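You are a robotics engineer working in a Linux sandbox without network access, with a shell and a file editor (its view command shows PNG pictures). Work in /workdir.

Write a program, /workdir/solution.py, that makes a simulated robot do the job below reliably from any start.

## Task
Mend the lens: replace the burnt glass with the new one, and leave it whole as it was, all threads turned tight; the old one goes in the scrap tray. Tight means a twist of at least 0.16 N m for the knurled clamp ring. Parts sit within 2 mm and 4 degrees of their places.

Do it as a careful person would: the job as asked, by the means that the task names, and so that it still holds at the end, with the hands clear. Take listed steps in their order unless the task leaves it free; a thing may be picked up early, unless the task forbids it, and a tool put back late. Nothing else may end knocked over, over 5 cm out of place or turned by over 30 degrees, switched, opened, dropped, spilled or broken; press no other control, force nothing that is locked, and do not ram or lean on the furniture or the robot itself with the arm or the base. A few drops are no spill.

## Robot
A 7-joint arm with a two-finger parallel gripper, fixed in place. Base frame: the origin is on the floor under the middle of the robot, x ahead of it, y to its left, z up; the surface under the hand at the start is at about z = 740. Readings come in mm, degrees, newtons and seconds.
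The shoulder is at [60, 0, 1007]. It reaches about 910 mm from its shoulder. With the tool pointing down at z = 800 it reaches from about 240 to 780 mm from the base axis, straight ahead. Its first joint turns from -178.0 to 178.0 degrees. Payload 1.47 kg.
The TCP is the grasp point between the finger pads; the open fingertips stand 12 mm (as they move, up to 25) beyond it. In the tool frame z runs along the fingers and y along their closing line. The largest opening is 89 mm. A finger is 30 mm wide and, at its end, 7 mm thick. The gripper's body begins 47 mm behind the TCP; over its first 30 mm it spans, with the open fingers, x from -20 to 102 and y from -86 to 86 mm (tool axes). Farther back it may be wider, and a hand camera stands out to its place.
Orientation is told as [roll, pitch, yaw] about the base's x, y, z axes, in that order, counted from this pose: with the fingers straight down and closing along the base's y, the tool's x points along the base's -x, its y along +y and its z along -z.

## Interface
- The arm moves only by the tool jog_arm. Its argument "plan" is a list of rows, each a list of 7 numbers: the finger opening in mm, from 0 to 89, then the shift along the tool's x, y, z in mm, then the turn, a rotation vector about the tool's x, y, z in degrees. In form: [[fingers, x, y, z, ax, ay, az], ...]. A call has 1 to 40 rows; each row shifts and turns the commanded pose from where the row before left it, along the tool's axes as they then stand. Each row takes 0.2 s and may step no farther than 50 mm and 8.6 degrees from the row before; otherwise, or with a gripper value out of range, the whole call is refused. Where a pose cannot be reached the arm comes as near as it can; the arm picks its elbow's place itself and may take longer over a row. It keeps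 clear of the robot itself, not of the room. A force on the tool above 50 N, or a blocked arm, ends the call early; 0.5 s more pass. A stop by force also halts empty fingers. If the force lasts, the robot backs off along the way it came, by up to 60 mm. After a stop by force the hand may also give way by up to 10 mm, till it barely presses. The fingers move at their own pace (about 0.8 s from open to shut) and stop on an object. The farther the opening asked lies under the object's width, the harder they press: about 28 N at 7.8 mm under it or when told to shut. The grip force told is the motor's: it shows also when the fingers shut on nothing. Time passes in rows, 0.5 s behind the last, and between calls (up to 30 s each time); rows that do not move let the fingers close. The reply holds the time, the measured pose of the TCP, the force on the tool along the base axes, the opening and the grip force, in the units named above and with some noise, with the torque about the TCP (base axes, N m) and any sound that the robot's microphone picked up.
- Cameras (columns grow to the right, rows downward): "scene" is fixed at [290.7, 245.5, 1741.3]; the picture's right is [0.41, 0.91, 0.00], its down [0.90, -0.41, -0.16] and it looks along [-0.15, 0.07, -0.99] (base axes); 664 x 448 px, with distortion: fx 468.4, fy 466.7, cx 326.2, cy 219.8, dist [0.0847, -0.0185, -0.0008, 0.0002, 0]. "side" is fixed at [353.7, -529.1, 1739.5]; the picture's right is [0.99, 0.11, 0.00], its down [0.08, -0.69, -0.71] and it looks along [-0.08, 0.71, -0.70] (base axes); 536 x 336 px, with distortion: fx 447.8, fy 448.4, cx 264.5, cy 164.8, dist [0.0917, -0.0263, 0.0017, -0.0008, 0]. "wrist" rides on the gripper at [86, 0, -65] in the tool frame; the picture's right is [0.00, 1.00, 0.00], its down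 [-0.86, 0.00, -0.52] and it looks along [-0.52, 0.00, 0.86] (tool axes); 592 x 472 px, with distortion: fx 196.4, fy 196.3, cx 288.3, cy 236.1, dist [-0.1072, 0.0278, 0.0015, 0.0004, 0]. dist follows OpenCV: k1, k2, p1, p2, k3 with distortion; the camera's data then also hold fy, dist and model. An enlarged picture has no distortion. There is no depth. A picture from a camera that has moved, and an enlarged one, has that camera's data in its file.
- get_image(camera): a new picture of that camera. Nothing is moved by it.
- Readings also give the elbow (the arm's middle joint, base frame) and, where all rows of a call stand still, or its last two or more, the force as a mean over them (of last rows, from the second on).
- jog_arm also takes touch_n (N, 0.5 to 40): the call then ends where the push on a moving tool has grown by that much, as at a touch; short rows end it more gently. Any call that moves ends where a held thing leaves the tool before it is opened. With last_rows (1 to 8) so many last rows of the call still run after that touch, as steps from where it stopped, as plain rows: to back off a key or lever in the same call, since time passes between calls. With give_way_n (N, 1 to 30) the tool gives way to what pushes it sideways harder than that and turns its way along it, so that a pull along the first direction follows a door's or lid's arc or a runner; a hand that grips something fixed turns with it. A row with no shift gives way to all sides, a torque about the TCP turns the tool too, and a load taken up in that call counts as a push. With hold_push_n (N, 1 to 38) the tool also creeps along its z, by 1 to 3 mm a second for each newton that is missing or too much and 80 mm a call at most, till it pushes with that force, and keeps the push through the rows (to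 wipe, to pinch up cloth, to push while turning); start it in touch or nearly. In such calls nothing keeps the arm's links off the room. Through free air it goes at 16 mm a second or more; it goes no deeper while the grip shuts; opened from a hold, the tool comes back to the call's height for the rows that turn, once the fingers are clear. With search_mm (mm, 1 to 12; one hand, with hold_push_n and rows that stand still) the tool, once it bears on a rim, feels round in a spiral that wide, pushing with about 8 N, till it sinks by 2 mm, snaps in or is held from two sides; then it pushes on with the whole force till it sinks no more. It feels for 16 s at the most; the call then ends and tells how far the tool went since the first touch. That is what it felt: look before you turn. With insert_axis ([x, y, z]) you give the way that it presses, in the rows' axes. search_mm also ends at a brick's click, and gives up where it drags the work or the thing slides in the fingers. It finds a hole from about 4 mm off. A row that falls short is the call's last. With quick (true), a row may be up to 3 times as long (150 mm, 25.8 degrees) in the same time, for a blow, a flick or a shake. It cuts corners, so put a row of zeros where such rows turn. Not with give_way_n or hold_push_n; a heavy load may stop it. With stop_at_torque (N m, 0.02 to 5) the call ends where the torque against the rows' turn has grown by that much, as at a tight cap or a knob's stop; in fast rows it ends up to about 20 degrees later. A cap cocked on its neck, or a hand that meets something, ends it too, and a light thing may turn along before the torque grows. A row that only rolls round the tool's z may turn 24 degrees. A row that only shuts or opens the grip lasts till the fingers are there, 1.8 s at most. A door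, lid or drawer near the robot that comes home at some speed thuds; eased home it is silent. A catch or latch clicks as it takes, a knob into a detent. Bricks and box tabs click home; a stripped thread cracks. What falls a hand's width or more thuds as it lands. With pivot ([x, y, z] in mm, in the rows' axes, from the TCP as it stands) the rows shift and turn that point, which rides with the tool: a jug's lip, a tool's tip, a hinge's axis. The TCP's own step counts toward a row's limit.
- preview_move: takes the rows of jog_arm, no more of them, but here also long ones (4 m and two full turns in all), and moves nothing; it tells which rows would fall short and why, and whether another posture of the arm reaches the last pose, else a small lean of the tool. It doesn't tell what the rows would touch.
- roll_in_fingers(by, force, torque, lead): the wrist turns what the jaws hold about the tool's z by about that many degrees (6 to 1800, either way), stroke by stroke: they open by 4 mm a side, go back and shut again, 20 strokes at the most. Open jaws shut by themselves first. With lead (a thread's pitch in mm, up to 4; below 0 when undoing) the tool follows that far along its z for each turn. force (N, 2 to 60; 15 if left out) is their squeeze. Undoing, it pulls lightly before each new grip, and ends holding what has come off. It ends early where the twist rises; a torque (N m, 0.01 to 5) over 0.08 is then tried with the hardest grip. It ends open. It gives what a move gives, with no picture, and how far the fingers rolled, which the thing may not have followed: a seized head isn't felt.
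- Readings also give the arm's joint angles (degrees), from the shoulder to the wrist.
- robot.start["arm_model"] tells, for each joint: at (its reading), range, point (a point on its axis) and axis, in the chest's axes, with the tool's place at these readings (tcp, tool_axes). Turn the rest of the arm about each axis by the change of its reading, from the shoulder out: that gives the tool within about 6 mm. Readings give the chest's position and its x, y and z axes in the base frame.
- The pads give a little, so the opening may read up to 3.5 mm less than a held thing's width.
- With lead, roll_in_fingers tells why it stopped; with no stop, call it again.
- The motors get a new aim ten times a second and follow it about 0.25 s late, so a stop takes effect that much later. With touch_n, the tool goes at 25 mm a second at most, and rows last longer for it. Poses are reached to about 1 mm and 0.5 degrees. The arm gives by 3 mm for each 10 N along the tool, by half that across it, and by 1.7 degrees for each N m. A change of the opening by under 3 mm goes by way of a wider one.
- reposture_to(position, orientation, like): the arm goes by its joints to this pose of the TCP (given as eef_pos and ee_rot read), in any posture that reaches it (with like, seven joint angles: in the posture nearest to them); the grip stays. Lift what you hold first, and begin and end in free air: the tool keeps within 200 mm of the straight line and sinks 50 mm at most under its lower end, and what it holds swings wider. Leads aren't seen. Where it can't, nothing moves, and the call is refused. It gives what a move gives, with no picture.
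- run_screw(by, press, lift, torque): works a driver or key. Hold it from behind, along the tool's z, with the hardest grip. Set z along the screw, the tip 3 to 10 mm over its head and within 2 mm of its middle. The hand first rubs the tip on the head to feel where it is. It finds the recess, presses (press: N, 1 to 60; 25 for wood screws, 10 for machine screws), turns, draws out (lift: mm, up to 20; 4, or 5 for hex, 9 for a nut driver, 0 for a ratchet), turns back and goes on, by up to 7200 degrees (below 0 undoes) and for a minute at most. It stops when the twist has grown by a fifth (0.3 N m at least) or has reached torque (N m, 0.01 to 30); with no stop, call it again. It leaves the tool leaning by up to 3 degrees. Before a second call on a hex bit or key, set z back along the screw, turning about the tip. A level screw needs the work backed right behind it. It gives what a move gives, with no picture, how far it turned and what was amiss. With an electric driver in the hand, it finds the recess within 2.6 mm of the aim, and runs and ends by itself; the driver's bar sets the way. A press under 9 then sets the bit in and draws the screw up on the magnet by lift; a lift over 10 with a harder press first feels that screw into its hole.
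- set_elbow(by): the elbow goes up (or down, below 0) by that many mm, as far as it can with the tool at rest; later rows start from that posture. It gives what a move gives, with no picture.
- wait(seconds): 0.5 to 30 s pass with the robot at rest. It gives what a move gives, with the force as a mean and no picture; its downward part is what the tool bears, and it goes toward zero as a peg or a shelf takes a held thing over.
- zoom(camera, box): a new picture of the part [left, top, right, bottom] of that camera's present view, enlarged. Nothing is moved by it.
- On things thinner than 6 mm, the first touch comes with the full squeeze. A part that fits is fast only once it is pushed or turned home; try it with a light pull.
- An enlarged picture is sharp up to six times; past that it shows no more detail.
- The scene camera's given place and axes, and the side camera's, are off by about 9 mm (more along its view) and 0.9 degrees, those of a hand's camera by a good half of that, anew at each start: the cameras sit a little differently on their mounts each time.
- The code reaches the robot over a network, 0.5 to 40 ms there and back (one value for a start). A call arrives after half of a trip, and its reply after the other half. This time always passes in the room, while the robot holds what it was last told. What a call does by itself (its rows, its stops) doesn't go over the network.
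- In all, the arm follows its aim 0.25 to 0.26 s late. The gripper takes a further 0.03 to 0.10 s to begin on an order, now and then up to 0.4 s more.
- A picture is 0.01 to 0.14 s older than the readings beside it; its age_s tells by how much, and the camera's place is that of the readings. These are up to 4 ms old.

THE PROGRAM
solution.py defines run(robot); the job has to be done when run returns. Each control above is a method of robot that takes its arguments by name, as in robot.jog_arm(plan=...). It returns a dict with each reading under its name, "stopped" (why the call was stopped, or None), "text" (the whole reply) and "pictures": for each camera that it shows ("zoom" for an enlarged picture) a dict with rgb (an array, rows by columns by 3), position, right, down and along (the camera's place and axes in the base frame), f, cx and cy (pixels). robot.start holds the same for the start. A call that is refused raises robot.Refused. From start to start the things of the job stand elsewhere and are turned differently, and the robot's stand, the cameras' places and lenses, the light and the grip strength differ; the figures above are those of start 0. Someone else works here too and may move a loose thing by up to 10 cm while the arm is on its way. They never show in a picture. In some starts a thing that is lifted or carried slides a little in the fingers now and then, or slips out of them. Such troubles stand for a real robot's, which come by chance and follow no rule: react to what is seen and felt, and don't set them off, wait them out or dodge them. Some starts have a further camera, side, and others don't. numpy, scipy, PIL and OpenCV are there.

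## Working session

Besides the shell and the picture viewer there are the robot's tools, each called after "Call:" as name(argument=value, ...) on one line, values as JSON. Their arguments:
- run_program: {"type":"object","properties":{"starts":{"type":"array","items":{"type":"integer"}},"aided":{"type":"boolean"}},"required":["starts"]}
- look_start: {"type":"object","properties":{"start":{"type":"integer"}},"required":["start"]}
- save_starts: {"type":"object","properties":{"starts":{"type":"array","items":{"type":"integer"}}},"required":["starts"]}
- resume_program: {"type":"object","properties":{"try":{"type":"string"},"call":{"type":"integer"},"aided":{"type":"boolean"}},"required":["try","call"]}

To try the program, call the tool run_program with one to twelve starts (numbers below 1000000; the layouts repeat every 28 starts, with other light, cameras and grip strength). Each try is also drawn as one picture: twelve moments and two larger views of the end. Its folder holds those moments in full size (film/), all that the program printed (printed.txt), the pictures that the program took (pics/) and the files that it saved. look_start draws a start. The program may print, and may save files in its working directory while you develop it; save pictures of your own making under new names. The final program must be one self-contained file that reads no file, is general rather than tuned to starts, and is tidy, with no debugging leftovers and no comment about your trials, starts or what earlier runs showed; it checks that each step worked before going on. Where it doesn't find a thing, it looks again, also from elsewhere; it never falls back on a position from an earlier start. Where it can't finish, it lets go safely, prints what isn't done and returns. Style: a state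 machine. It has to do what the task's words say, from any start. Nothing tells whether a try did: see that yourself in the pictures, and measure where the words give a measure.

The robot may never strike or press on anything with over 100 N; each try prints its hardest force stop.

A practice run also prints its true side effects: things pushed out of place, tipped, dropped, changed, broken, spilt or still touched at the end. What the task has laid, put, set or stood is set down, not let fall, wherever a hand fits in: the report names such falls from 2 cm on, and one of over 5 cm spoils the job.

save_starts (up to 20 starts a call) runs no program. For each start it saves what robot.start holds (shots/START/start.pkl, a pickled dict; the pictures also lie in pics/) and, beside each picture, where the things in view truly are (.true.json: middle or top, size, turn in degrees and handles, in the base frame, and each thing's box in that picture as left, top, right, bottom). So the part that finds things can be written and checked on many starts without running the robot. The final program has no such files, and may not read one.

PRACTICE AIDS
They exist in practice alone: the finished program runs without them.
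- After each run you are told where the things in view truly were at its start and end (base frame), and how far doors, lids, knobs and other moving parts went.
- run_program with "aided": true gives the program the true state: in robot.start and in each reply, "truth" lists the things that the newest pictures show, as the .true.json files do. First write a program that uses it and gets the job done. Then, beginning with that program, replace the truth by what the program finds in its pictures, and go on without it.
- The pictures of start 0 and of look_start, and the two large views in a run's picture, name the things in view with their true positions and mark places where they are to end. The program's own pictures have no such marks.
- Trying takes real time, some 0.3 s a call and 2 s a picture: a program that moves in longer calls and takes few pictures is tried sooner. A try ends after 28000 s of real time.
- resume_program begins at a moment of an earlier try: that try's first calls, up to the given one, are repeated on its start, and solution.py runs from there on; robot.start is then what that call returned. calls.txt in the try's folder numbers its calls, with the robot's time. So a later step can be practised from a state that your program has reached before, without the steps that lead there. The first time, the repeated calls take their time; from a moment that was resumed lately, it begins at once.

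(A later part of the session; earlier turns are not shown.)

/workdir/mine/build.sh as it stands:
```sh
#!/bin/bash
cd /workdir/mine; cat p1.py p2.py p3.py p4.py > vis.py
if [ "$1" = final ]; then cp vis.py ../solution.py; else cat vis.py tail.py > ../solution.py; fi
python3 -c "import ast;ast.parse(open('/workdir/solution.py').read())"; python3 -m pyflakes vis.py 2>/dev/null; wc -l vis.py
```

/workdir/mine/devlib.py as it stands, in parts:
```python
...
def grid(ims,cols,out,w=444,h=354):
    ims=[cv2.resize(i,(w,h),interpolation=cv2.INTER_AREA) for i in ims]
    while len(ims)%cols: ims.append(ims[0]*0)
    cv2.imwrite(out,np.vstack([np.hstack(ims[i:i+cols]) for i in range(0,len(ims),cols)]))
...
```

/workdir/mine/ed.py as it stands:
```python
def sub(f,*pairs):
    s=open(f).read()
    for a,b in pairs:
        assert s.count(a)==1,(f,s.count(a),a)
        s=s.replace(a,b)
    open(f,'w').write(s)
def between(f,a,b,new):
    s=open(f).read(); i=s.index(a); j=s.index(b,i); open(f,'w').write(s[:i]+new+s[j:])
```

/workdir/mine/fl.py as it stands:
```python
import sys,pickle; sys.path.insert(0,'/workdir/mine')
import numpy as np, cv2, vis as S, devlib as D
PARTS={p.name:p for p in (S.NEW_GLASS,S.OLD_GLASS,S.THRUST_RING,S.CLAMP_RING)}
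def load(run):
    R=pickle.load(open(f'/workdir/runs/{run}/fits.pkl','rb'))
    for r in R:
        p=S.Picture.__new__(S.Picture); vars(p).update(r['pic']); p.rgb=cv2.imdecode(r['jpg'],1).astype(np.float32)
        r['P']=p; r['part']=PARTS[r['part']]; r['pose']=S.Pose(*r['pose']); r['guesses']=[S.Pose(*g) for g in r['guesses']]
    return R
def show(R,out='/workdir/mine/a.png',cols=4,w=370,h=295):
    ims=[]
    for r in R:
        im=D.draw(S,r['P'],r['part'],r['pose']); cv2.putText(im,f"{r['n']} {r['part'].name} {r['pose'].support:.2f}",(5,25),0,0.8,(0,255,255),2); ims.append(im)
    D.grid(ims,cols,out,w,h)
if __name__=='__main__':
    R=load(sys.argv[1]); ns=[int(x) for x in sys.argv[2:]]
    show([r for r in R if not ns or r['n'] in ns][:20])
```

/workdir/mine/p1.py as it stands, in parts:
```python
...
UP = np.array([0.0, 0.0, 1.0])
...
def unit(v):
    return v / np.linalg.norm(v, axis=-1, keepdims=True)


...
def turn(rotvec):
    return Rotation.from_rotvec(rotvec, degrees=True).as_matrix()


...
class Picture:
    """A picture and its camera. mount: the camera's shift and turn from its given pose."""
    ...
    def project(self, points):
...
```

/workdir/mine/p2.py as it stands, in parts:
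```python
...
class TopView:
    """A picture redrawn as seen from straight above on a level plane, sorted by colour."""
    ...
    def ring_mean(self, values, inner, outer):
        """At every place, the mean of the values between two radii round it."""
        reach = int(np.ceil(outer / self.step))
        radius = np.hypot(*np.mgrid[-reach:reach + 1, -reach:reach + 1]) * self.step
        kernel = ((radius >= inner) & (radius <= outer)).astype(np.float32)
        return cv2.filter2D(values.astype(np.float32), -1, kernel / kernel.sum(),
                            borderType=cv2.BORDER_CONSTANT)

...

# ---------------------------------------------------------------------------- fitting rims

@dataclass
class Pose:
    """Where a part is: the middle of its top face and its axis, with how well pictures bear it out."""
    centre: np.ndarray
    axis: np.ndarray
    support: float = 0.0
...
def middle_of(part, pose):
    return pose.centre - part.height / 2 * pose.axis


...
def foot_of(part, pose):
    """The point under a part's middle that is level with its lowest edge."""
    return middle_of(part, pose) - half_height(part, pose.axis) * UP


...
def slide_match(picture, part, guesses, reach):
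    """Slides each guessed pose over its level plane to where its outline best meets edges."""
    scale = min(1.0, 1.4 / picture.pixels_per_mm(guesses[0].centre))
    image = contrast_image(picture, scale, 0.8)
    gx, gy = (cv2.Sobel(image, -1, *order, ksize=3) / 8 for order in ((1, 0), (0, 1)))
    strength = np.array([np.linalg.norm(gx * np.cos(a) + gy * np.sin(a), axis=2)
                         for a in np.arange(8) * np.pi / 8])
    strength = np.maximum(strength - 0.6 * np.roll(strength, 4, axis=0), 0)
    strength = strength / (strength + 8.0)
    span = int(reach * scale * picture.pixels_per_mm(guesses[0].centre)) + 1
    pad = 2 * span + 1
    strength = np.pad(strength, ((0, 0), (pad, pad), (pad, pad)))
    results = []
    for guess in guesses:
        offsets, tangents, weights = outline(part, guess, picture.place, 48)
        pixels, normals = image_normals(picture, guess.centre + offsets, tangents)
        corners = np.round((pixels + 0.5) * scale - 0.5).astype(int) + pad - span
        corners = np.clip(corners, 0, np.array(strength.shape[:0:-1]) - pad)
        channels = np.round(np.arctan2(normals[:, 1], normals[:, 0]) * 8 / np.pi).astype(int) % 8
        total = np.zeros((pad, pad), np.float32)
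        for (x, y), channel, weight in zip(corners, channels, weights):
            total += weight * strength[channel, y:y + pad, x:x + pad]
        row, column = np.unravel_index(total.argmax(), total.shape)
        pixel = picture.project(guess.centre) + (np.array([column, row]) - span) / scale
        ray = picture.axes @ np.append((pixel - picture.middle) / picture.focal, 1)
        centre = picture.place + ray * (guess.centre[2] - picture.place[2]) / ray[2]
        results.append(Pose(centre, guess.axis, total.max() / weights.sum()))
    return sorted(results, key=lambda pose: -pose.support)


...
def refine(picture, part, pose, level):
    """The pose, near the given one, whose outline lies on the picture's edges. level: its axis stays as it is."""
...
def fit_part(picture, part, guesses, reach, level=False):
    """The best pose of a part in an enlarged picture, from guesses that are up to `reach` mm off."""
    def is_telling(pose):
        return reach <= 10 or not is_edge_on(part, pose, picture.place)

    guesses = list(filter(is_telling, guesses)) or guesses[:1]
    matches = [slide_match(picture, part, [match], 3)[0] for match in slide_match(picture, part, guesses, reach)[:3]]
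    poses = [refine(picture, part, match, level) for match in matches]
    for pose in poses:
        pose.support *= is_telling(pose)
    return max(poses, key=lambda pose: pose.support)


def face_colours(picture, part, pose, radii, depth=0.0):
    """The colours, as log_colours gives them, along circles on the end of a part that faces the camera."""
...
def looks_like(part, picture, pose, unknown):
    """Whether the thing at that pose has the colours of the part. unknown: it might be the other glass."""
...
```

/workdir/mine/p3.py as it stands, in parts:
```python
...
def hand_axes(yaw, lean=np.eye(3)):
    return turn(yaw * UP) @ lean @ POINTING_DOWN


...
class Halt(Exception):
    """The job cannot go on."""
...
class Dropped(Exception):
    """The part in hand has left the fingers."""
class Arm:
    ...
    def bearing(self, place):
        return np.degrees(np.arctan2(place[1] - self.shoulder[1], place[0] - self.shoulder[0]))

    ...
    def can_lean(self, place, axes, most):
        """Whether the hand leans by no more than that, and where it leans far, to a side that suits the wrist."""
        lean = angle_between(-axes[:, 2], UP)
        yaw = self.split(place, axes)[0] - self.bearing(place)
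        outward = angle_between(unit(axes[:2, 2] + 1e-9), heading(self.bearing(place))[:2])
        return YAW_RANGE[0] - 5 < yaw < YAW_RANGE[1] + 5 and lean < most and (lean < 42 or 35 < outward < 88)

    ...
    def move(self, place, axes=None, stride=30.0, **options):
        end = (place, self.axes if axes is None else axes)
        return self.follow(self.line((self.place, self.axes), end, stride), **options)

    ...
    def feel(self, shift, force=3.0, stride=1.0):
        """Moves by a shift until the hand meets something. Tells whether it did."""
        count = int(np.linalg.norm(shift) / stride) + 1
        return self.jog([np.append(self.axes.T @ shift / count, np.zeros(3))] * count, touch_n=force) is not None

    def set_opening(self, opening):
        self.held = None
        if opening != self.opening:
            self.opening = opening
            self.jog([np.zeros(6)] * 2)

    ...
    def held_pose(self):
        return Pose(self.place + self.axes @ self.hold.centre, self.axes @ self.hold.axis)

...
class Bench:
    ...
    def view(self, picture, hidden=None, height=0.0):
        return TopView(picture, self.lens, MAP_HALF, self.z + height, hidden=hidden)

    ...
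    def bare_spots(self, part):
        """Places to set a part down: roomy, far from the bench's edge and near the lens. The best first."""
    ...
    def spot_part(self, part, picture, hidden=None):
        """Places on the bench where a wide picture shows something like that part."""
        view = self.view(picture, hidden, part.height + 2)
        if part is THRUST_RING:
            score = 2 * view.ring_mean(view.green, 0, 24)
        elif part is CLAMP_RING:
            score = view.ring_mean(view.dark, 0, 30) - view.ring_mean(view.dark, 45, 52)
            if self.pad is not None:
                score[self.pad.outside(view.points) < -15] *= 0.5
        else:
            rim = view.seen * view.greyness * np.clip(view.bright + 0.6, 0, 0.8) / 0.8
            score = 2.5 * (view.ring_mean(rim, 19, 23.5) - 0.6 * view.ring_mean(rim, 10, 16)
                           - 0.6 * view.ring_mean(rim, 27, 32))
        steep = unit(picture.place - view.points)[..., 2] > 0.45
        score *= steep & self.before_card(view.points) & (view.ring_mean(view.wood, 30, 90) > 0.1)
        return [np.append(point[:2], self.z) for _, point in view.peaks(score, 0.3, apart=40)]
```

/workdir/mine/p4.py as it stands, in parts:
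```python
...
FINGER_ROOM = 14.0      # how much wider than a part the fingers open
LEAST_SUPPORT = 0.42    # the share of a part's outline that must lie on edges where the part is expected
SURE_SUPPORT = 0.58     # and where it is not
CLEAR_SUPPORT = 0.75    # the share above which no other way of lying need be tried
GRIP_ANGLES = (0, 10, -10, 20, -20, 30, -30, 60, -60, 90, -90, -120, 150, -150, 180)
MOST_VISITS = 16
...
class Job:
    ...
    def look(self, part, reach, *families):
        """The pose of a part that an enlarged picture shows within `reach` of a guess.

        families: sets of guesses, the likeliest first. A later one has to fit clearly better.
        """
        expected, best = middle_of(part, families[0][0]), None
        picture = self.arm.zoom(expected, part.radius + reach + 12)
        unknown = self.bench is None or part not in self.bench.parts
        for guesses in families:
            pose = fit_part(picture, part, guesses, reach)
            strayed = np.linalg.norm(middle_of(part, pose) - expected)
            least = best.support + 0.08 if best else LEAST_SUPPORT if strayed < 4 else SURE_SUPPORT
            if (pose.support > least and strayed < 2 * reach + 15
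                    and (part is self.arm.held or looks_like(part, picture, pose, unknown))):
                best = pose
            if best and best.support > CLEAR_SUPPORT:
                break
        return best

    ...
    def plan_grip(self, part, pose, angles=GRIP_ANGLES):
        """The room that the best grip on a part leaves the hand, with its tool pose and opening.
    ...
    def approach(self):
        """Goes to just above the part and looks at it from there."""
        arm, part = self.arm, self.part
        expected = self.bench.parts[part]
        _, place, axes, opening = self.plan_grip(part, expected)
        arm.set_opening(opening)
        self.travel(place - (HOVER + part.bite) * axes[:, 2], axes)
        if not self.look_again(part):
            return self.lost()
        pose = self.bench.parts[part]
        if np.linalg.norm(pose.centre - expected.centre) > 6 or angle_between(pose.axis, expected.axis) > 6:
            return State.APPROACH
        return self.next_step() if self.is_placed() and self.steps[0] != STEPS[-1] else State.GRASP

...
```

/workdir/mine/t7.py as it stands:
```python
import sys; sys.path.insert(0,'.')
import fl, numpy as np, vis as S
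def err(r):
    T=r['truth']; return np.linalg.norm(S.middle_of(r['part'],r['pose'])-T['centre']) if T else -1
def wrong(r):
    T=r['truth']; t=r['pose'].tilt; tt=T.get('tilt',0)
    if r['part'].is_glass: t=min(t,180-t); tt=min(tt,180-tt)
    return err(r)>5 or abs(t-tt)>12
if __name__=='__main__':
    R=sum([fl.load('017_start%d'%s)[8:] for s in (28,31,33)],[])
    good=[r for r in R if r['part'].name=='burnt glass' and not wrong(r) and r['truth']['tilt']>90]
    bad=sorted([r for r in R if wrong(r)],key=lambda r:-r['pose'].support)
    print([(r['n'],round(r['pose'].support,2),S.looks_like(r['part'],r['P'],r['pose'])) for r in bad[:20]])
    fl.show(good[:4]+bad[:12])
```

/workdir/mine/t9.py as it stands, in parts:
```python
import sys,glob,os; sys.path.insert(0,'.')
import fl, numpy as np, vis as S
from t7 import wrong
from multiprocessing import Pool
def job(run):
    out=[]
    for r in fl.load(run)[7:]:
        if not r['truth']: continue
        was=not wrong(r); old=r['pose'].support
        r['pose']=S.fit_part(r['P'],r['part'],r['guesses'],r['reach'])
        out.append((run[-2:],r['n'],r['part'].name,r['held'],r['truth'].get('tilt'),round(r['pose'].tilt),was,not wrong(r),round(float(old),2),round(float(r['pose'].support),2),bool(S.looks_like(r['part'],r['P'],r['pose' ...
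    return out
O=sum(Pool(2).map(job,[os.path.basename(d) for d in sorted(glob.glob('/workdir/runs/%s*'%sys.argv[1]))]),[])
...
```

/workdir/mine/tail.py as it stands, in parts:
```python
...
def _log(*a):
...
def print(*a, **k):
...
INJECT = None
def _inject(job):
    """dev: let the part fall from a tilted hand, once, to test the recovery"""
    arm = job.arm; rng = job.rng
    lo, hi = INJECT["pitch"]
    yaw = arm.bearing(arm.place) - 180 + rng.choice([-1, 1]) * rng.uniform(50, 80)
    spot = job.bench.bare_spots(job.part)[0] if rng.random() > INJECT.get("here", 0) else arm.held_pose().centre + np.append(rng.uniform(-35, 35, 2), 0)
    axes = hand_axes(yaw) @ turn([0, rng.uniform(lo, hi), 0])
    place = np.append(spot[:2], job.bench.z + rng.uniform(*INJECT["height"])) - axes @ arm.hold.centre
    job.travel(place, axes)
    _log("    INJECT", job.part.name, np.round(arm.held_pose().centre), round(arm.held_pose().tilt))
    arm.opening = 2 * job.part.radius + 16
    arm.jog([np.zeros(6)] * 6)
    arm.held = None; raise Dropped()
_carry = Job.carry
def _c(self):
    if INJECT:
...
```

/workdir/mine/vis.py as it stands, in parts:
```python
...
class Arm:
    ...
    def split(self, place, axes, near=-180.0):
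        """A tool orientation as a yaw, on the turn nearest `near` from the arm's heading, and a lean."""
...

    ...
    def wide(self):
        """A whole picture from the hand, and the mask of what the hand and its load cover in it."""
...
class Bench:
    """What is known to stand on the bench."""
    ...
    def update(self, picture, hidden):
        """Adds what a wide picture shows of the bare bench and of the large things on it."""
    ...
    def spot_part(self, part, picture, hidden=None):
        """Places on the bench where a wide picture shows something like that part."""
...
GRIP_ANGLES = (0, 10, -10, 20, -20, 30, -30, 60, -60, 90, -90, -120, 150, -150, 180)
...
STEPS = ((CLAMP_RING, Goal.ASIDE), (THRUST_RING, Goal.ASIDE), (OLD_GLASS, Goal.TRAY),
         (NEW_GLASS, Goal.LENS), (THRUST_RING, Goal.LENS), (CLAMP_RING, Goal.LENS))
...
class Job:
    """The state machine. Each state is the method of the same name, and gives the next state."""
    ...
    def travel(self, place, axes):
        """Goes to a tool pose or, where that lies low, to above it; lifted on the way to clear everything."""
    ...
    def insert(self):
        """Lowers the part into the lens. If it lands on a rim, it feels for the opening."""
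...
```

View /workdir/mine/a.png

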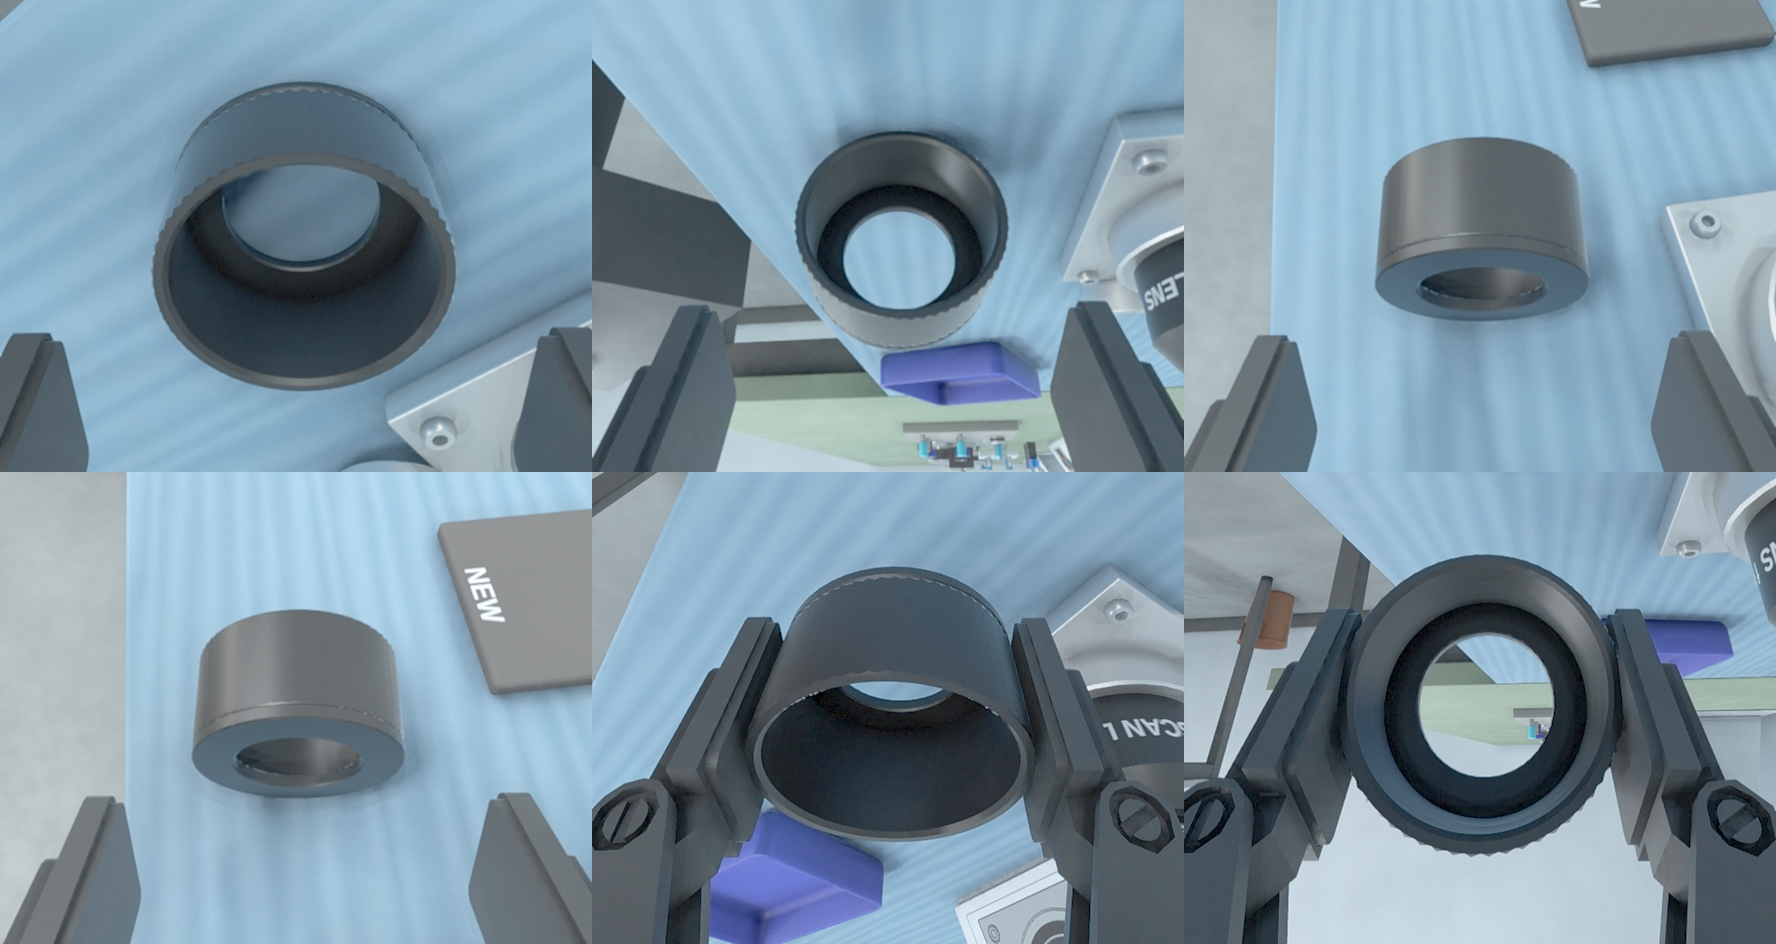

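```bash
cd /workdir/mine && cat > /tmp/v2.py <<'EOF'
import sys; sys.path.insert(0,'/workdir/mine')
import fl, vis as S, numpy as np, cv2, devlib as D, pickle
sel=pickle.load(open('/tmp/sel.pkl','rb'))
out=[]
for r in sel:
    part=S.CLAMP_RING
    p=S.fit_part(r['P'],part,r['guesses'],r['reach'])
    q=S.refine(r['P'],part,r['pose'],False)
    print(r['n'],r['reach'],len(r['guesses']),'old',round(r['pose'].support,2),'new',round(p.support,2),'refined old',round(q.support,2),np.round(S.middle_of(part,p)-r['truth']['centre'],1),np.round(S.middle_of(part,q)-r['truth']['centre'],1),np.round(S.middle_of(part,r['pose'])-r['truth']['centre'],1), round(float(S.unit(r['P'].place-S.middle_of(part,p))@p.axis),2))
    out.append(dict(r,pose=p,part=part))
fl.show(out,cols=3,w=592,h=472)
EOF
python3 /tmp/v2.py
```

```text
119 8 1 old 0.7 new 0.53 refined old 0.82 [ 1.4  0.1 -1.2] [-0.6 -0.2 -0.3] [-0.4 -0.4 -0.6] -0.79
137 25 1 old 0.66 new 0.66 refined old 0.67 [ 0.1 -0.9 -1.2] [ 0.1 -0.9 -1.2] [-1.3  0.8 -0.8] -0.9
140 25 1 old 0.74 new 0.75 refined old 0.76 [-0.7 -0.1 -1.4] [-0.7 -0.1 -1.3] [-0.7 -0.1 -1.3] 0.43
114 25 1 old 0.73 new 0.73 refined old 0.73 [ 0.   0.1 -1. ] [ 0.   0.1 -0.9] [ 0.   0.1 -1. ] 0.46
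95 10 9 old 0.76 new 0.52 refined old 0.72 [-0.3  0.2  0.3] [ 0.1  0.1 -0.3] [ 0.2  0.  -0.5] -0.62
134 10 9 old 0.65 new 0.28 refined old 0.43 [-5.8 10.8  0.6] [-3.6  4.3 -0.2] [-2.7  3.1 -0.5] -0.99
```

View /workdir/mine/a.png

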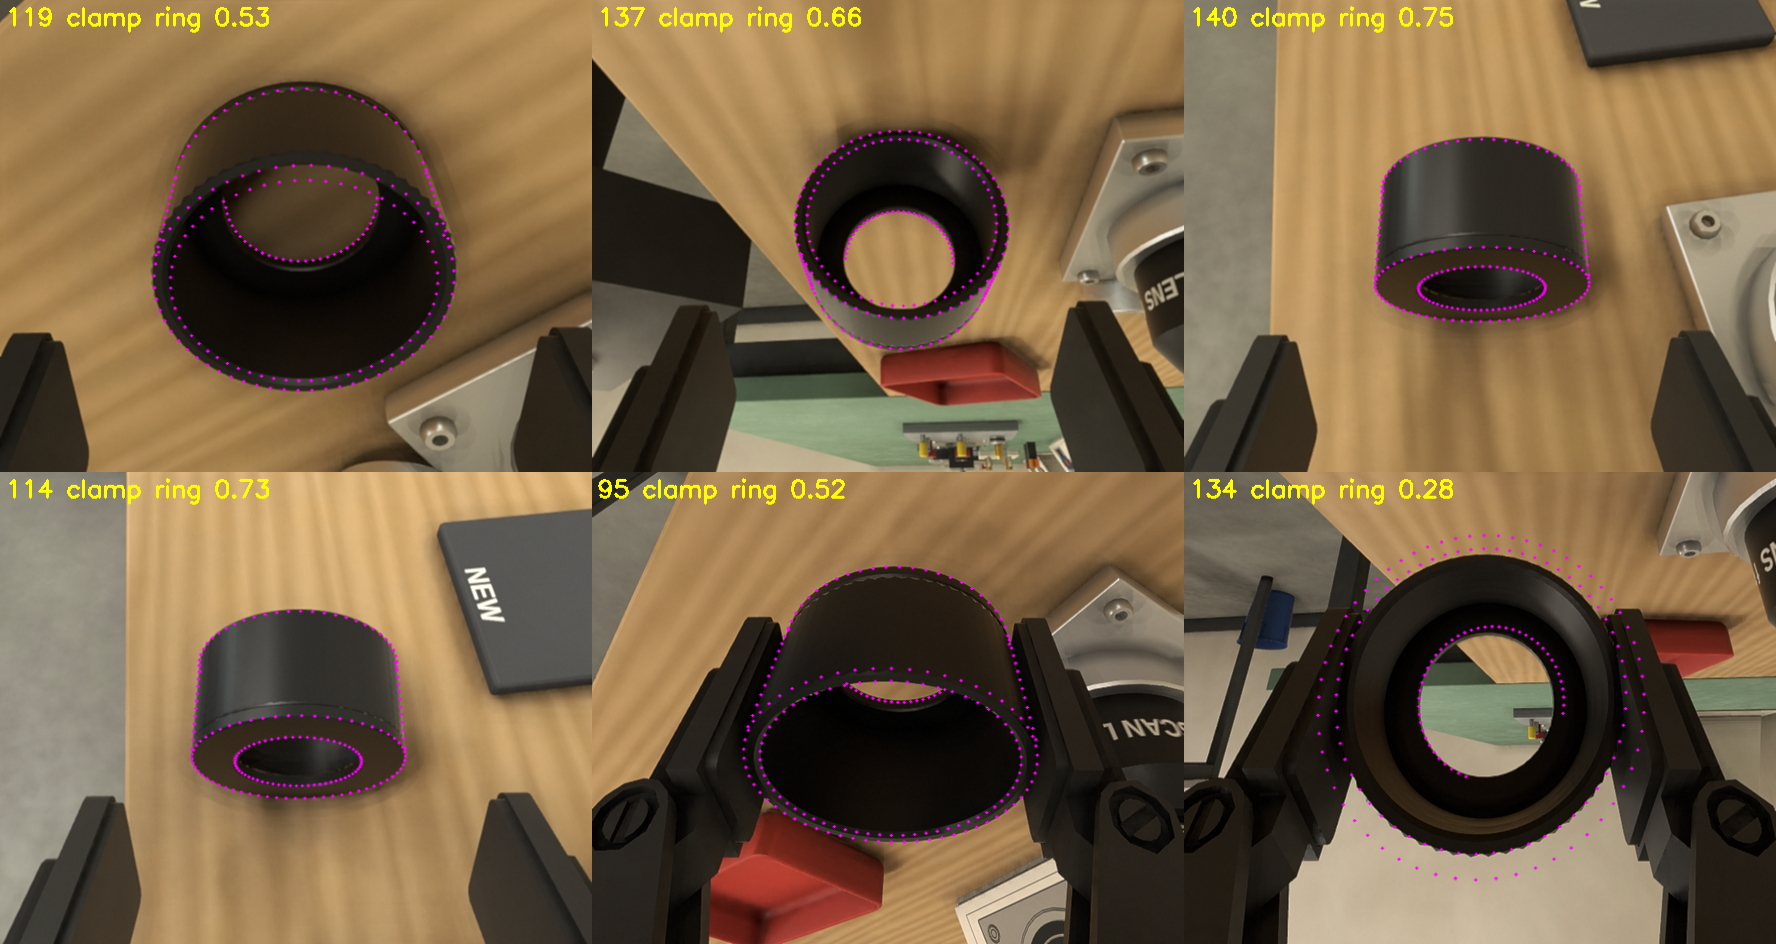

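```bash
cd /workdir/mine && cat > /tmp/e2.py <<'EOF'
import sys; sys.path.insert(0,'/workdir/mine')
from ed import *
sub('p2.py',
("""        centre = picture.place + ray * (guess.centre[2] - picture.place[2]) / ray[2]
""","""        plane = UP if unit(ray)[2] < -0.45 else unit(ray)
        centre = picture.place + ray * ((guess.centre - picture.place) @ plane) / (ray @ plane)
"""),
('''"""Slides each guessed pose over its level plane to where its outline best meets edges."""''',
 '''"""Slides each guessed pose, level if it is seen from above, to where its outline best meets edges."""'''),
("""    poses = [refine(picture, part, match, level) for match in matches]
    for pose in poses:
""","""    poses = [refine(picture, part, match, level) for match in matches]
    best = max(poses, key=lambda pose: pose.support)
    if 0.4 < best.support < CLEAR_SUPPORT:   # it may have caught the wrong one of two rims that lie close together
        poses += [refine(picture, part, Pose(best.centre + side * shift, best.axis), level)
                  for shift in (picture.axes * [2, 2, 4]).T for side in (-1, 1)]
    for pose in poses:
"""),
("""# ---------------------------------------------------------------------------- fitting rims
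""","""# ---------------------------------------------------------------------------- fitting rims

LEAST_SUPPORT = 0.42    # the share of a part's outline that must lie on edges where the part is expected
SURE_SUPPORT = 0.58     # and where it is not
CLEAR_SUPPORT = 0.75    # the share above which nothing else need be tried

"""))
sub('p4.py',("""LEAST_SUPPORT = 0.42    # the share of a part's outline that must lie on edges where the part is expected
SURE_SUPPORT = 0.58     # and where it is not
CLEAR_SUPPORT = 0.75    # the share above which no other way of lying need be tried
""",""))
EOF
python3 /tmp/e2.py && ./build.sh && time python3 /tmp/v2.py
```

```text
1461 vis.py
119 8 1 old 0.7 new 0.82 refined old 0.82 [-0.6 -0.2 -0.3] [-0.6 -0.2 -0.3] [-0.4 -0.4 -0.6] -0.82
137 25 1 old 0.66 new 0.69 refined old 0.67 [-0.4 -0.4 -0.6] [ 0.1 -0.9 -1.2] [-1.3  0.8 -0.8] -0.91
140 25 1 old 0.74 new 0.77 refined old 0.76 [-0.7 -0.1 -1.4] [-0.7 -0.1 -1.3] [-0.7 -0.1 -1.3] 0.43
114 25 1 old 0.73 new 0.74 refined old 0.73 [-0.   0.1 -1. ] [ 0.   0.1 -0.9] [ 0.   0.1 -1. ] 0.46
95 10 9 old 0.76 new 0.52 refined old 0.72 [-0.3  0.2  0.3] [ 0.1  0.1 -0.3] [ 0.2  0.  -0.5] -0.62
134 10 9 old 0.65 new 0.7 refined old 0.43 [ 0.5  0.1 -0.8] [-3.6  4.3 -0.2] [-2.7  3.1 -0.5] -0.99
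real	0m9.727s
user	0m7.473s
sys	0m0.560s
```

```bash
cd /workdir/mine && time python3 t9.py 017
```

```text
false accepted:
  ('28', 87, 'clamp ring', False, 180, 0, False, False, 0.57, 0.57, True)
  ('28', 171, 'thrust ring', False, 180, 1, False, False, 0.65, 0.65, True)
  ('28', 238, 'burnt glass', False, 180, 59, False, False, 0.62, 0.8, True)
  ('28', 245, 'burnt glass', False, 180, 86, False, False, 0.53, 0.71, True)
  ('28', 251, 'burnt glass', False, 180, 62, False, False, 0.4, 0.69, True)
  ('28', 281, 'burnt glass', False, 180, 38, False, False, 0.57, 0.65, True)
  ('28', 287, 'burnt glass', False, 180, 64, False, False, 0.34, 0.67, True)
  ('31', 88, 'clamp ring', False, 180, 7, False, False, 0.58, 0.58, True)
  ('31', 149, 'thrust ring', False, 180, 0, False, False, 0.58, 0.64, True)
  ('33', 197, 'burnt glass', False, 180, 50, False, False, 0.8, 0.8, True)
  ('33', 203, 'burnt glass', False, 180, 91, False, False, 0.82, 0.82, True)
  ('33', 209, 'burnt glass', False, 180, 68, False, False, 0.4, 0.73, True)
  ('33', 228, 'burnt glass', False, 180, 88, False, False, 0.75, 0.75, True)
true weak:
  ('28', 112, 'clamp ring', False, 180, 175, False, True, 0.57, 0.53, True)
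  ('28', 140, 'clamp ring', False, 90, 91, True, True, 0.62, 0.32, True)
  ('28', 281, 'burnt glass', False, 180, 3, True, True, 0.56, 0.56, True)
  ('31', 114, 'clamp ring', False, 90, 91, True, True, 0.72, 0.31, True)
  ('31', 170, 'thrust ring', False, 90, 89, True, True, 0.59, 0.59, True)
  ('31', 170, 'thrust ring', False, 90, 90, True, True, 0.53, 0.56, True)
  ('33', 80, 'clamp ring', False, 180, 178, True, True, 0.6, 0.59, True)
  ('33', 95, 'clamp ring', True, 179, 179, True, True, 0.76, 0.52, True)
  ('33', 215, 'burnt glass', False, 180, 4, True, True, 0.37, 0.37, True)
555 106
real	3m30.007s
user	5m9.876s
sys	0m18.419s
```

```bash
cd /workdir/mine && cat > /tmp/v3.py <<'EOF'
import sys; sys.path.insert(0,'/workdir/mine')
import fl, vis as S, numpy as np
from t7 import wrong
for run in ('017_start28','017_start31','017_start33'):
    for r in fl.load(run)[7:]:
        if r['truth'] and not r['held'] and r['pose'].support>0.55:
            f=S.foot_of(r['part'],r['pose'])[2]-740
            w=wrong(r)
            if w or abs(f)>2 and f<20: print(run[-2:],r['n'],r['part'].name,'WRONG' if w else 'ok',round(r['pose'].tilt),r['truth'].get('tilt'),'sup %.2f foot %.1f'%(r['pose'].support,f),S.looks_like(r['part'],r['P'],r['pose'],True))
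EOF
python3 /tmp/v3.py
```

```text
28 87 clamp ring WRONG 0 180 sup 0.57 foot -4.4 True
28 90 clamp ring ok 179 180 sup 0.82 foot -2.9 True
28 109 clamp ring WRONG 49 180 sup 0.68 foot 11.8 True
28 112 clamp ring WRONG 178 180 sup 0.57 foot 5.4 True
28 116 clamp ring ok 179 180 sup 0.64 foot -3.7 True
28 140 clamp ring ok 91 90 sup 0.62 foot -2.0 True
28 171 thrust ring WRONG 0 180 sup 0.65 foot 3.1 True
28 238 burnt glass WRONG 60 180 sup 0.62 foot -8.0 True
28 241 burnt glass WRONG 88 180 sup 0.67 foot -0.1 True
28 246 burnt glass WRONG 40 180 sup 0.72 foot -10.2 True
28 253 burnt glass WRONG 94 180 sup 0.58 foot 21.9 False
28 260 burnt glass WRONG 18 180 sup 0.58 foot 68.2 False
28 269 burnt glass WRONG 33 180 sup 0.76 foot 10.4 False
28 270 burnt glass WRONG 90 180 sup 0.84 foot 23.6 False
28 271 burnt glass WRONG 54 180 sup 0.65 foot 1.7 False
28 276 burnt glass WRONG 83 180 sup 0.63 foot 1.6 False
28 276 burnt glass WRONG 39 180 sup 0.66 foot 12.5 False
28 281 burnt glass WRONG 41 180 sup 0.57 foot -6.0 True
31 24 new glass ok 1 0 sup 0.90 foot -2.4 True
31 82 clamp ring WRONG 36 180 sup 0.71 foot 24.3 False
31 88 clamp ring WRONG 6 180 sup 0.58 foot -7.1 True
31 149 thrust ring WRONG 0 180 sup 0.58 foot 1.5 True
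31 202 burnt glass WRONG 31 180 sup 0.65 foot 23.6 False
31 209 burnt glass WRONG 60 180 sup 0.59 foot 2.6 False
31 210 burnt glass WRONG 94 180 sup 0.61 foot 73.2 False
31 213 burnt glass WRONG 88 180 sup 0.65 foot -1.8 False
31 214 burnt glass WRONG 92 180 sup 0.61 foot 2.8 True
31 215 burnt glass WRONG 90 180 sup 0.75 foot 7.0 True
31 219 burnt glass WRONG 38 180 sup 0.62 foot 9.3 False
31 231 burnt glass WRONG 29 180 sup 0.63 foot 80.9 False
31 237 burnt glass WRONG 58 180 sup 0.60 foot 2.9 False
31 244 burnt glass WRONG 90 180 sup 0.72 foot 1.0 False
33 26 new glass ok 17 17 sup 0.76 foot -2.7 True
33 83 clamp ring ok 180 180 sup 0.73 foot -2.7 True
33 84 clamp ring ok 179 180 sup 0.72 foot -2.6 True
33 84 clamp ring ok 180 180 sup 0.73 foot -2.6 True
33 104 clamp ring ok 179 180 sup 0.82 foot -2.9 True
33 197 burnt glass WRONG 50 180 sup 0.80 foot -12.6 True
33 203 burnt glass WRONG 91 180 sup 0.82 foot -9.8 True
33 212 burnt glass WRONG 60 180 sup 0.57 foot 67.6 False
33 217 burnt glass WRONG 36 180 sup 0.76 foot 0.7 False
33 228 burnt glass WRONG 88 180 sup 0.75 foot -10.4 True
33 234 burnt glass WRONG 82 180 sup 0.72 foot -4.0 False
33 237 burnt glass WRONG 3 180 sup 0.56 foot 72.1 False
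33 237 burnt glass WRONG 36 180 sup 0.59 foot 62.1 False
33 246 burnt glass WRONG 35 180 sup 0.59 foot -3.7 False
33 247 burnt glass WRONG 53 180 sup 0.65 foot 44.3 False
33 248 burnt glass WRONG 41 180 sup 0.57 foot 7.0 False
```

```bash
cd /workdir/mine && cat > /tmp/e3.py <<'EOF'
import sys; sys.path.insert(0,'/workdir/mine')
from ed import *
sub('p4.py',
("""        unknown = self.bench is None or part not in self.bench.parts
""","""        unknown = self.bench is None or part not in self.bench.parts
        floor = -np.inf if self.bench is None else self.bench.z - 5.5
"""),
("""            if (pose.support > least and strayed < 2 * reach + 15
""","""            if (pose.support > least and strayed < 2 * reach + 15 and foot_of(part, pose)[2] > floor
"""),
("""        _, place, axes, opening = self.plan_grip(part, expected)
        arm.set_opening(opening)
""","""        _, place, axes, opening = self.plan_grip(part, expected)
        if place is None:
            raise Halt(f"the {part.name} lies out of the hand's reach")
        arm.set_opening(opening)
"""))
sub('p3.py',
("""            score = 2.5 * (view.ring_mean(rim, 19, 23.5) - 0.6 * view.ring_mean(rim, 10, 16)
                           - 0.6 * view.ring_mean(rim, 27, 32))
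""","""            flat = view.ring_mean(rim, 19, 23.5) - 0.6 * (view.ring_mean(rim, 10, 16) + view.ring_mean(rim, 27, 32))
            on_side = view.ring_mean(view.grey, 0, 22) - 2 * view.ring_mean(view.grey, 42, 50)
            score = np.maximum(2.5 * flat, np.minimum(1.5 * on_side, 0.4))
"""))
EOF
python3 /tmp/e3.py && ./build.sh; cat t8.py | head -40; cat ev.sh; cat sm.py; sed -n 1,60p t5.py
```

```text
1465 vis.py
import sys,glob,os,pickle; sys.path.insert(0,'.')
import fl, numpy as np, vis as S
from t7 import wrong
out=[]
for d in sorted(glob.glob('/workdir/runs/01[3-7]*')):
    run=os.path.basename(d)
    if not os.path.exists(d+'/fits.pkl'): continue
    for r in fl.load(run):
        p,part,pose=r['P'],r['part'],r['pose']
        if not part.is_glass or pose.support<.65 or r['held'] or (run.startswith('017') and wrong(r)): continue
        pane=S.face_colours(p,pose.centre-6*pose.axis,pose.axis,[7,9,11]); rim=np.median(S.face_colours(p,pose.centre,pose.axis,[20.75,21.75]),0)
        out.append((part.name,run,r['n'],pane,rim))
pickle.dump(out,open('/tmp/pane.pkl','wb'))
import matplotlib; matplotlib.use('Agg'); import matplotlib.pyplot as plt
f,ax=plt.subplots(1,2,figsize=(12,5))
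for n,run,k,pane,rim in out:
    m=np.median(pane,0); c='r' if n[0]=='b' else 'b'
    ax[0].plot(m[0],m[1],c+'.'); ax[1].plot(m[0]-rim[0],m[1]-rim[1],c+'.')
plt.savefig('a.png')
#!/bin/bash
# events after mishaps
grep -h 'STATE\|INJECT\|FIT\|PRINT\|stopped\|Trace\|Error' ../runs/$1/log.txt | sed -e 's/ cpu [0-9.]*//' -e 's/dguess \[[^]]*\] //' -e "s/jog_ {.*} t[0-9.]* p/p/" -e 's/; the commanded.*//' -e 's/  */ /g' -e 's/ top / /' | cut -c1-${2:-130}
import sys,re,glob,numpy as np
for f in sorted(sum([glob.glob(f'/workdir/runs/{p}*/log.txt') for p in sys.argv[1:]],[])):
    L=open(f).read().split('\n')
    st=' '.join(l.split()[1] if l.startswith('STATE') else 'SLIP' for l in L if l.startswith('STATE') or 'slipped' in l)
    for a,b in (('find_lens calibrate survey','[I]'),('approach grasp carry set_down check','[A]'),('approach grasp carry insert check','[L]'),('approach grasp unscrew carry set_down check','[U]'),('approach grasp carry insert screw_on check','[S]')): st=st.replace(a,b)
    lens=[np.array(re.search(r'LENS \[(.*?)\]',l)[1].split(),float) for l in L if 'LENS [' in l]
    offs=[];cur=''
    for l in L:
        if l.startswith('STATE'): cur=l
        if 'FIT' in l and cur.startswith('STATE check') and ' LENS' in cur and lens:
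            p=np.array(re.search(r'top \[(.*?)\]',l)[1].split(),float); offs.append(f'{np.linalg.norm(p[:2]-lens[-1][:2]):.1f}')
    mz=[float(re.search(r'Mz(\S+)',l)[1]) for l in L if ' wait ' in l][-5:]
    holds=[np.array((lambda m:m[1]+' '+m[2])(re.search(r'HOLD \[(.*?)\] \[(.*?)\]',l)).split(),float) for l in L if 'HOLD' in l]
    odd=[f'{h[0]:.1f},{h[2]:.1f},{np.degrees(h[3]):.0f}°' for h in holds if abs(h[0])>2 or abs(h[3])>0.06 or min(abs(h[2]-15.7),abs(h[2]))>2.8]
    F=max([np.abs(np.array(m[1].split(','),float)).max() for l in L if (m:=re.search(r' F\[(.*?)\]',l))] or [0])
    print(f.split('/')[-2],st,'| off',*offs,'| Mz',np.round(np.mean(mz),2) if mz else None,'| F',F,'| odd',*odd,'| ERR' if any('Traceback' in l for l in L) else '')
from t4 import *
from scipy.spatial.transform import Rotation
def closes(run):
    out=[]
    for l in open(f'/workdir/runs/{run}/log.txt'):
        m=re.match(r"\s+(\d+) jog_ \{'rows': 4, 'g': 0.0, 'd': \[0.0, 0.0, 0.0, 0.0, 0.0, 0.0\]\}.* p\[(.*?)\] r\[(.*?)\]",l)
        if m: out.append((int(m[1]),np.array(m[2].split(','),float),Rotation.from_euler('xyz',np.array(m[3].split(','),float),degrees=True).as_matrix()@S.POINTING_DOWN))
    return out
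items={S.THRUST_RING:[],S.OLD_GLASS:[]}
for d in sorted(glob.glob('/workdir/runs/01[2-9]*')):
    run=os.path.basename(d)
    lens=np.array(re.search(r'LENS \[(.*?)\]',open(d+'/log.txt').read())[1].split(),float)
    A=[r for r in fl.load(run) if r['pose'].support>0.6 and r['held']]; C=closes(run)
    for part in items:
        r=[r for r in A if r['part'] is part][0]
        n,p,ax=[c for c in C if c[0]<r['n']][-1]
        items[part].append((r,ax.T@(lens+part.seat*S.UP-p)))
def t(part,rims):
    q=dataclasses.replace(part,rims=rims); E=[]
    for r,h in items[part]:
        pose=S.refine([r['P']],q,r['pose']); p,ax=r['tcp']; E.append(ax.T@(pose.centre-p)-h)
    print(part.name,'held - predicted',np.round(np.median(E,0),2),np.round(np.std(E,0),2))
t(S.OLD_GLASS,S.OLD_GLASS.rims); t(S.THRUST_RING,S.THRUST_RING.rims)
for rims in (((23.05,-.6,1),(16.15,-.6,1),(23.25,-9.6,1),(16.1,-14.5,1),(19,-14.5,.5)),((23.1,-.6,1),(16.1,-.6,1),(23.2,-9.5,1),(16.1,-14.5,1),(19,-14.5,.5))):
    t(S.THRUST_RING,rims); test(S.THRUST_RING,rims)
```

```bash
cd /workdir/mine && cat > t10.py <<'EOF'
import sys,glob,os,pickle; sys.path.insert(0,'.')
import numpy as np, cv2, vis as S
def wides(run):
    W=pickle.load(open(f'/workdir/runs/{run}/wide.pkl','rb'))
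    for w in W:
        p=S.Picture.__new__(S.Picture); vars(p).update(w['pic']); p.rgb=cv2.imdecode(w['jpg'],1).astype(np.float32)
        w['P']=p; w['H']=cv2.imdecode(w['hidden'],0)
    return W
if __name__=='__main__':
  for d in sorted(sum([glob.glob('/workdir/runs/%s*/wide.pkl'%a) for a in sys.argv[1:]],[])):
    run=d.split('/')[-2]; W=[w for w in wides(run) if w['lens'] is not None]
    b=S.Bench(W[0]['lens']+95*S.UP); out=[]
    for w in W[:3]:
        b.update(w['P'],w['H']); T=w['truth'].get('new glass')
        c=b.spot_part(S.NEW_GLASS,w['P'],w['H'])
        out.append([int(np.linalg.norm(p[:2]-T['centre'][:2])) for p in c])
    print(run,out)
EOF
python3 t10.py 014 015
```

```text
014_start37 [[2, 40, 40, 186], [1, 40, 41, 156], [1, 40, 186, 41]]
014_start38 [[2, 480, 543, 492], [1, 175, 202, 170], [1, 153, 175, 118]]
014_start39 [[3, 160, 144, 589], [1, 184, 164, 165], [1, 163, 129, 162]]
014_start40 [[5, 302, 122, 324], [120, 438, 404, 365], [319, 318, 404, 368]]
014_start41 [[4, 580, 620, 36], [4, 230, 345, 315], [4, 171, 226, 314]]
014_start56 [[1, 242, 251, 472], [1, 189, 242, 192], [1, 73, 189, 242]]
014_start57 [[1, 91, 126, 258], [3, 171, 89, 385], [3, 233, 386, 248]]
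014_start58 [[3, 203, 398, 488], [1, 207, 184, 159], [1, 115, 207, 73]]
014_start59 [[1, 159, 79, 309], [0, 160, 160, 150], [0, 129, 95, 158]]
014_start60 [[3, 89, 600, 52], [1, 91, 205, 327], [344, 195]]
014_start61 [[465, 432, 399, 396], [240, 1, 117, 101], [2, 245, 303, 88]]
014_start62 [[4, 314, 313, 109], [5, 131, 318, 288], [3, 196, 179, 167]]
015_start63 [[2, 678, 414, 40], [367, 332, 297, 258], [248, 234, 342, 306]]
015_start64 [[3, 119, 306, 124], [523, 484, 445, 405], [448, 409, 368, 328]]
015_start65 [[3, 41, 435, 607], [1, 156, 40, 40], [1, 183, 42, 190]]
015_start66 [[1, 175, 361, 521], [2, 184, 162, 212], [2, 118, 153, 175]]
015_start67 [[3, 160, 109, 589], [1, 164, 232, 200], [1, 161, 128, 147]]
015_start68 [[3, 121, 315, 121], [120, 490, 453, 418], [317, 120, 316, 466]]
015_start69 [[3, 578, 582, 162], [3, 278, 244, 167], [3, 170, 164, 262]]
015_start84 [[3, 241, 249, 98], [2, 242, 189, 188], [2, 73, 242, 187]]
015_start85 [[3, 89, 124, 262], [1, 386, 171, 121], [1, 383, 235, 87]]
015_start86 [[3, 204, 420, 199], [1, 205, 171, 151], [1, 205, 112, 144]]
015_start87 [[2, 159, 81, 65], [0, 159, 160, 193], [0, 129, 95, 160]]
015_start88 [[3, 89, 52, 194], [89, 206, 310, 274], [217, 200, 262, 223]]
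```

```bash
cd /workdir/mine && cat > /tmp/e4.py <<'EOF'
import sys; sys.path.insert(0,'/workdir/mine')
from ed import *
sub('p3.py',
("""view.ring_mean(view.grey, 0, 22) - 2 * view.ring_mean(view.grey, 42, 50)""","""view.ring_mean(view.grey, 0, 22) - view.ring_mean(~view.wood, 42, 50)"""))
sub('tail.py',
("""    arm = job.arm; rng = job.rng
""","""    arm = job.arm; rng = job.rng
    if INJECT.get("side") and job.part.is_glass:
        spot = job.bench.bare_spots(job.part)[0]
        for off in (60, -60, 75, -75, 45, -45):
            yaw = arm.bearing(spot) - 180 + off
            ax = hand_axes(yaw) @ turn([0, 58, 0])
            if arm.can_lean(spot, ax, 65): break
        place = np.append(spot[:2], job.bench.z + 25) - ax @ middle_of(job.part, arm.hold)
        job.travel(place, ax); arm.move(place + 12 * UP, ax, stride=4); arm.feel(-16 * UP)
        _log("    INJECT side", job.part.name, np.round(arm.held_pose().centre), round(arm.held_pose().tilt))
        arm.set_opening(70); arm.move(arm.place + 70 * UP, stride=8); raise Dropped()
"""),
("""_carry = Job.carry
""","""_pg = Job.plan_grip
def _p(self, part, pose, angles=GRIP_ANGLES):
    if INJECT and INJECT.get("side") and part.is_glass and self.steps[0] in STEPS and STEPS.index(self.steps[0]) in getattr(self, "todo", INJECT["steps"]):
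        angles = (INJECT["side"],)
    return _pg(self, part, pose, angles)
Job.plan_grip = _p
_carry = Job.carry
"""))
EOF
python3 /tmp/e4.py && ./build.sh && python3 t10.py 014 015
```

```text
1465 vis.py
014_start37 [[2, 40, 40, 577], [1, 40, 41, 156], [1, 40, 186, 41]]
014_start38 [[2, 480, 543, 492], [1, 175, 153, 120], [1, 153, 175, 118]]
014_start39 [[3, 160, 144, 589], [1, 184, 164, 104], [1, 163, 129, 162]]
014_start40 [[5, 302, 122, 683], [120, 323, 283, 241], [319, 318, 306, 323]]
014_start41 [[4, 580, 560, 533], [4, 230, 297, 265], [4, 171, 226, 263]]
014_start56 [[1, 242, 251, 368], [1, 189, 242, 40], [1, 73, 189, 242]]
014_start57 [[1, 91, 126, 650], [3, 171, 89, 385], [3, 233, 386, 248]]
014_start58 [[3, 203, 374, 337], [1, 207, 147, 131], [1, 115, 207, 73]]
014_start59 [[1, 159, 415, 376], [0, 160, 160, 150], [0, 129, 95, 158]]
014_start60 [[3, 89, 600, 52], [1, 91, 205, 274], [199, 216, 167, 313]]
014_start61 [[465, 432, 399, 396], [240, 1, 258, 254], [2, 245, 293, 275]]
014_start62 [[4, 314, 313, 320], [5, 131, 318, 173], [3, 160, 159, 167]]
015_start63 [[2, 678, 414, 40], [309, 271, 232, 196], [248, 234, 277, 354]]
015_start64 [[3, 119, 647, 606], [395, 357, 317, 299], [383, 310, 269, 230]]
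015_start65 [[3, 41, 435, 607], [1, 156, 40, 40], [1, 183, 42, 190]]
015_start66 [[1, 175, 405, 365], [2, 184, 162, 170], [2, 118, 153, 175]]
015_start67 [[3, 160, 446, 420], [1, 164, 190, 159], [1, 161, 128, 147]]
015_start68 [[3, 121, 315, 121], [120, 436, 402, 363], [317, 120, 316, 402]]
015_start69 [[3, 578, 582, 531], [3, 166, 126, 85], [3, 170, 164, 165]]
015_start84 [[3, 241, 249, 369], [2, 242, 189, 46], [2, 73, 242, 42]]
015_start85 [[3, 89, 124, 648], [1, 386, 171, 121], [1, 383, 235, 87]]
015_start86 [[3, 204, 420, 199], [1, 205, 136, 39], [1, 205, 112, 39]]
015_start87 [[2, 159, 444, 408], [0, 159, 160, 145], [0, 129, 95, 160]]
015_start88 [[3, 89, 52, 540], [89, 206, 250, 191], [217, 200, 313, 189]]
```

```bash
cd /workdir/mine && cat > /tmp/v5.py <<'EOF'
import sys; sys.path.insert(0,'/workdir/mine')
from t10 import *
import devlib as D
ims=[]
orig=S.TopView.peaks
last=[]
def pk(self,*a,**k):
    r=orig(self,*a,**k); last[:]=r; return r
S.TopView.peaks=pk
for run,i in (('014_start40',1),('014_start61',0),('014_start61',1),('015_start63',1),('015_start69',1),('015_start88',1)):
    W=[w for w in wides(run) if w['lens'] is not None]
    b=S.Bench(W[0]['lens']+95*S.UP)
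    for w in W[:i+1]: b.update(w['P'],w['H'])
    c=b.spot_part(S.NEW_GLASS,w['P'],w['H'])
    im=w['P'].rgb[...,::-1].astype(np.uint8).copy()
    for s,p in last:
        u=w['P'].project(p).astype(int); cv2.circle(im,tuple(map(int,u)),8,(255,0,255),1); cv2.putText(im,'%.2f'%s,tuple(map(int,u+8)),0,0.5,(0,0,255),1)
    ims.append(im)
D.grid(ims,3,'/workdir/mine/a.png',592,472)
EOF
python3 /tmp/v5.py
```

```text
(no output)
```

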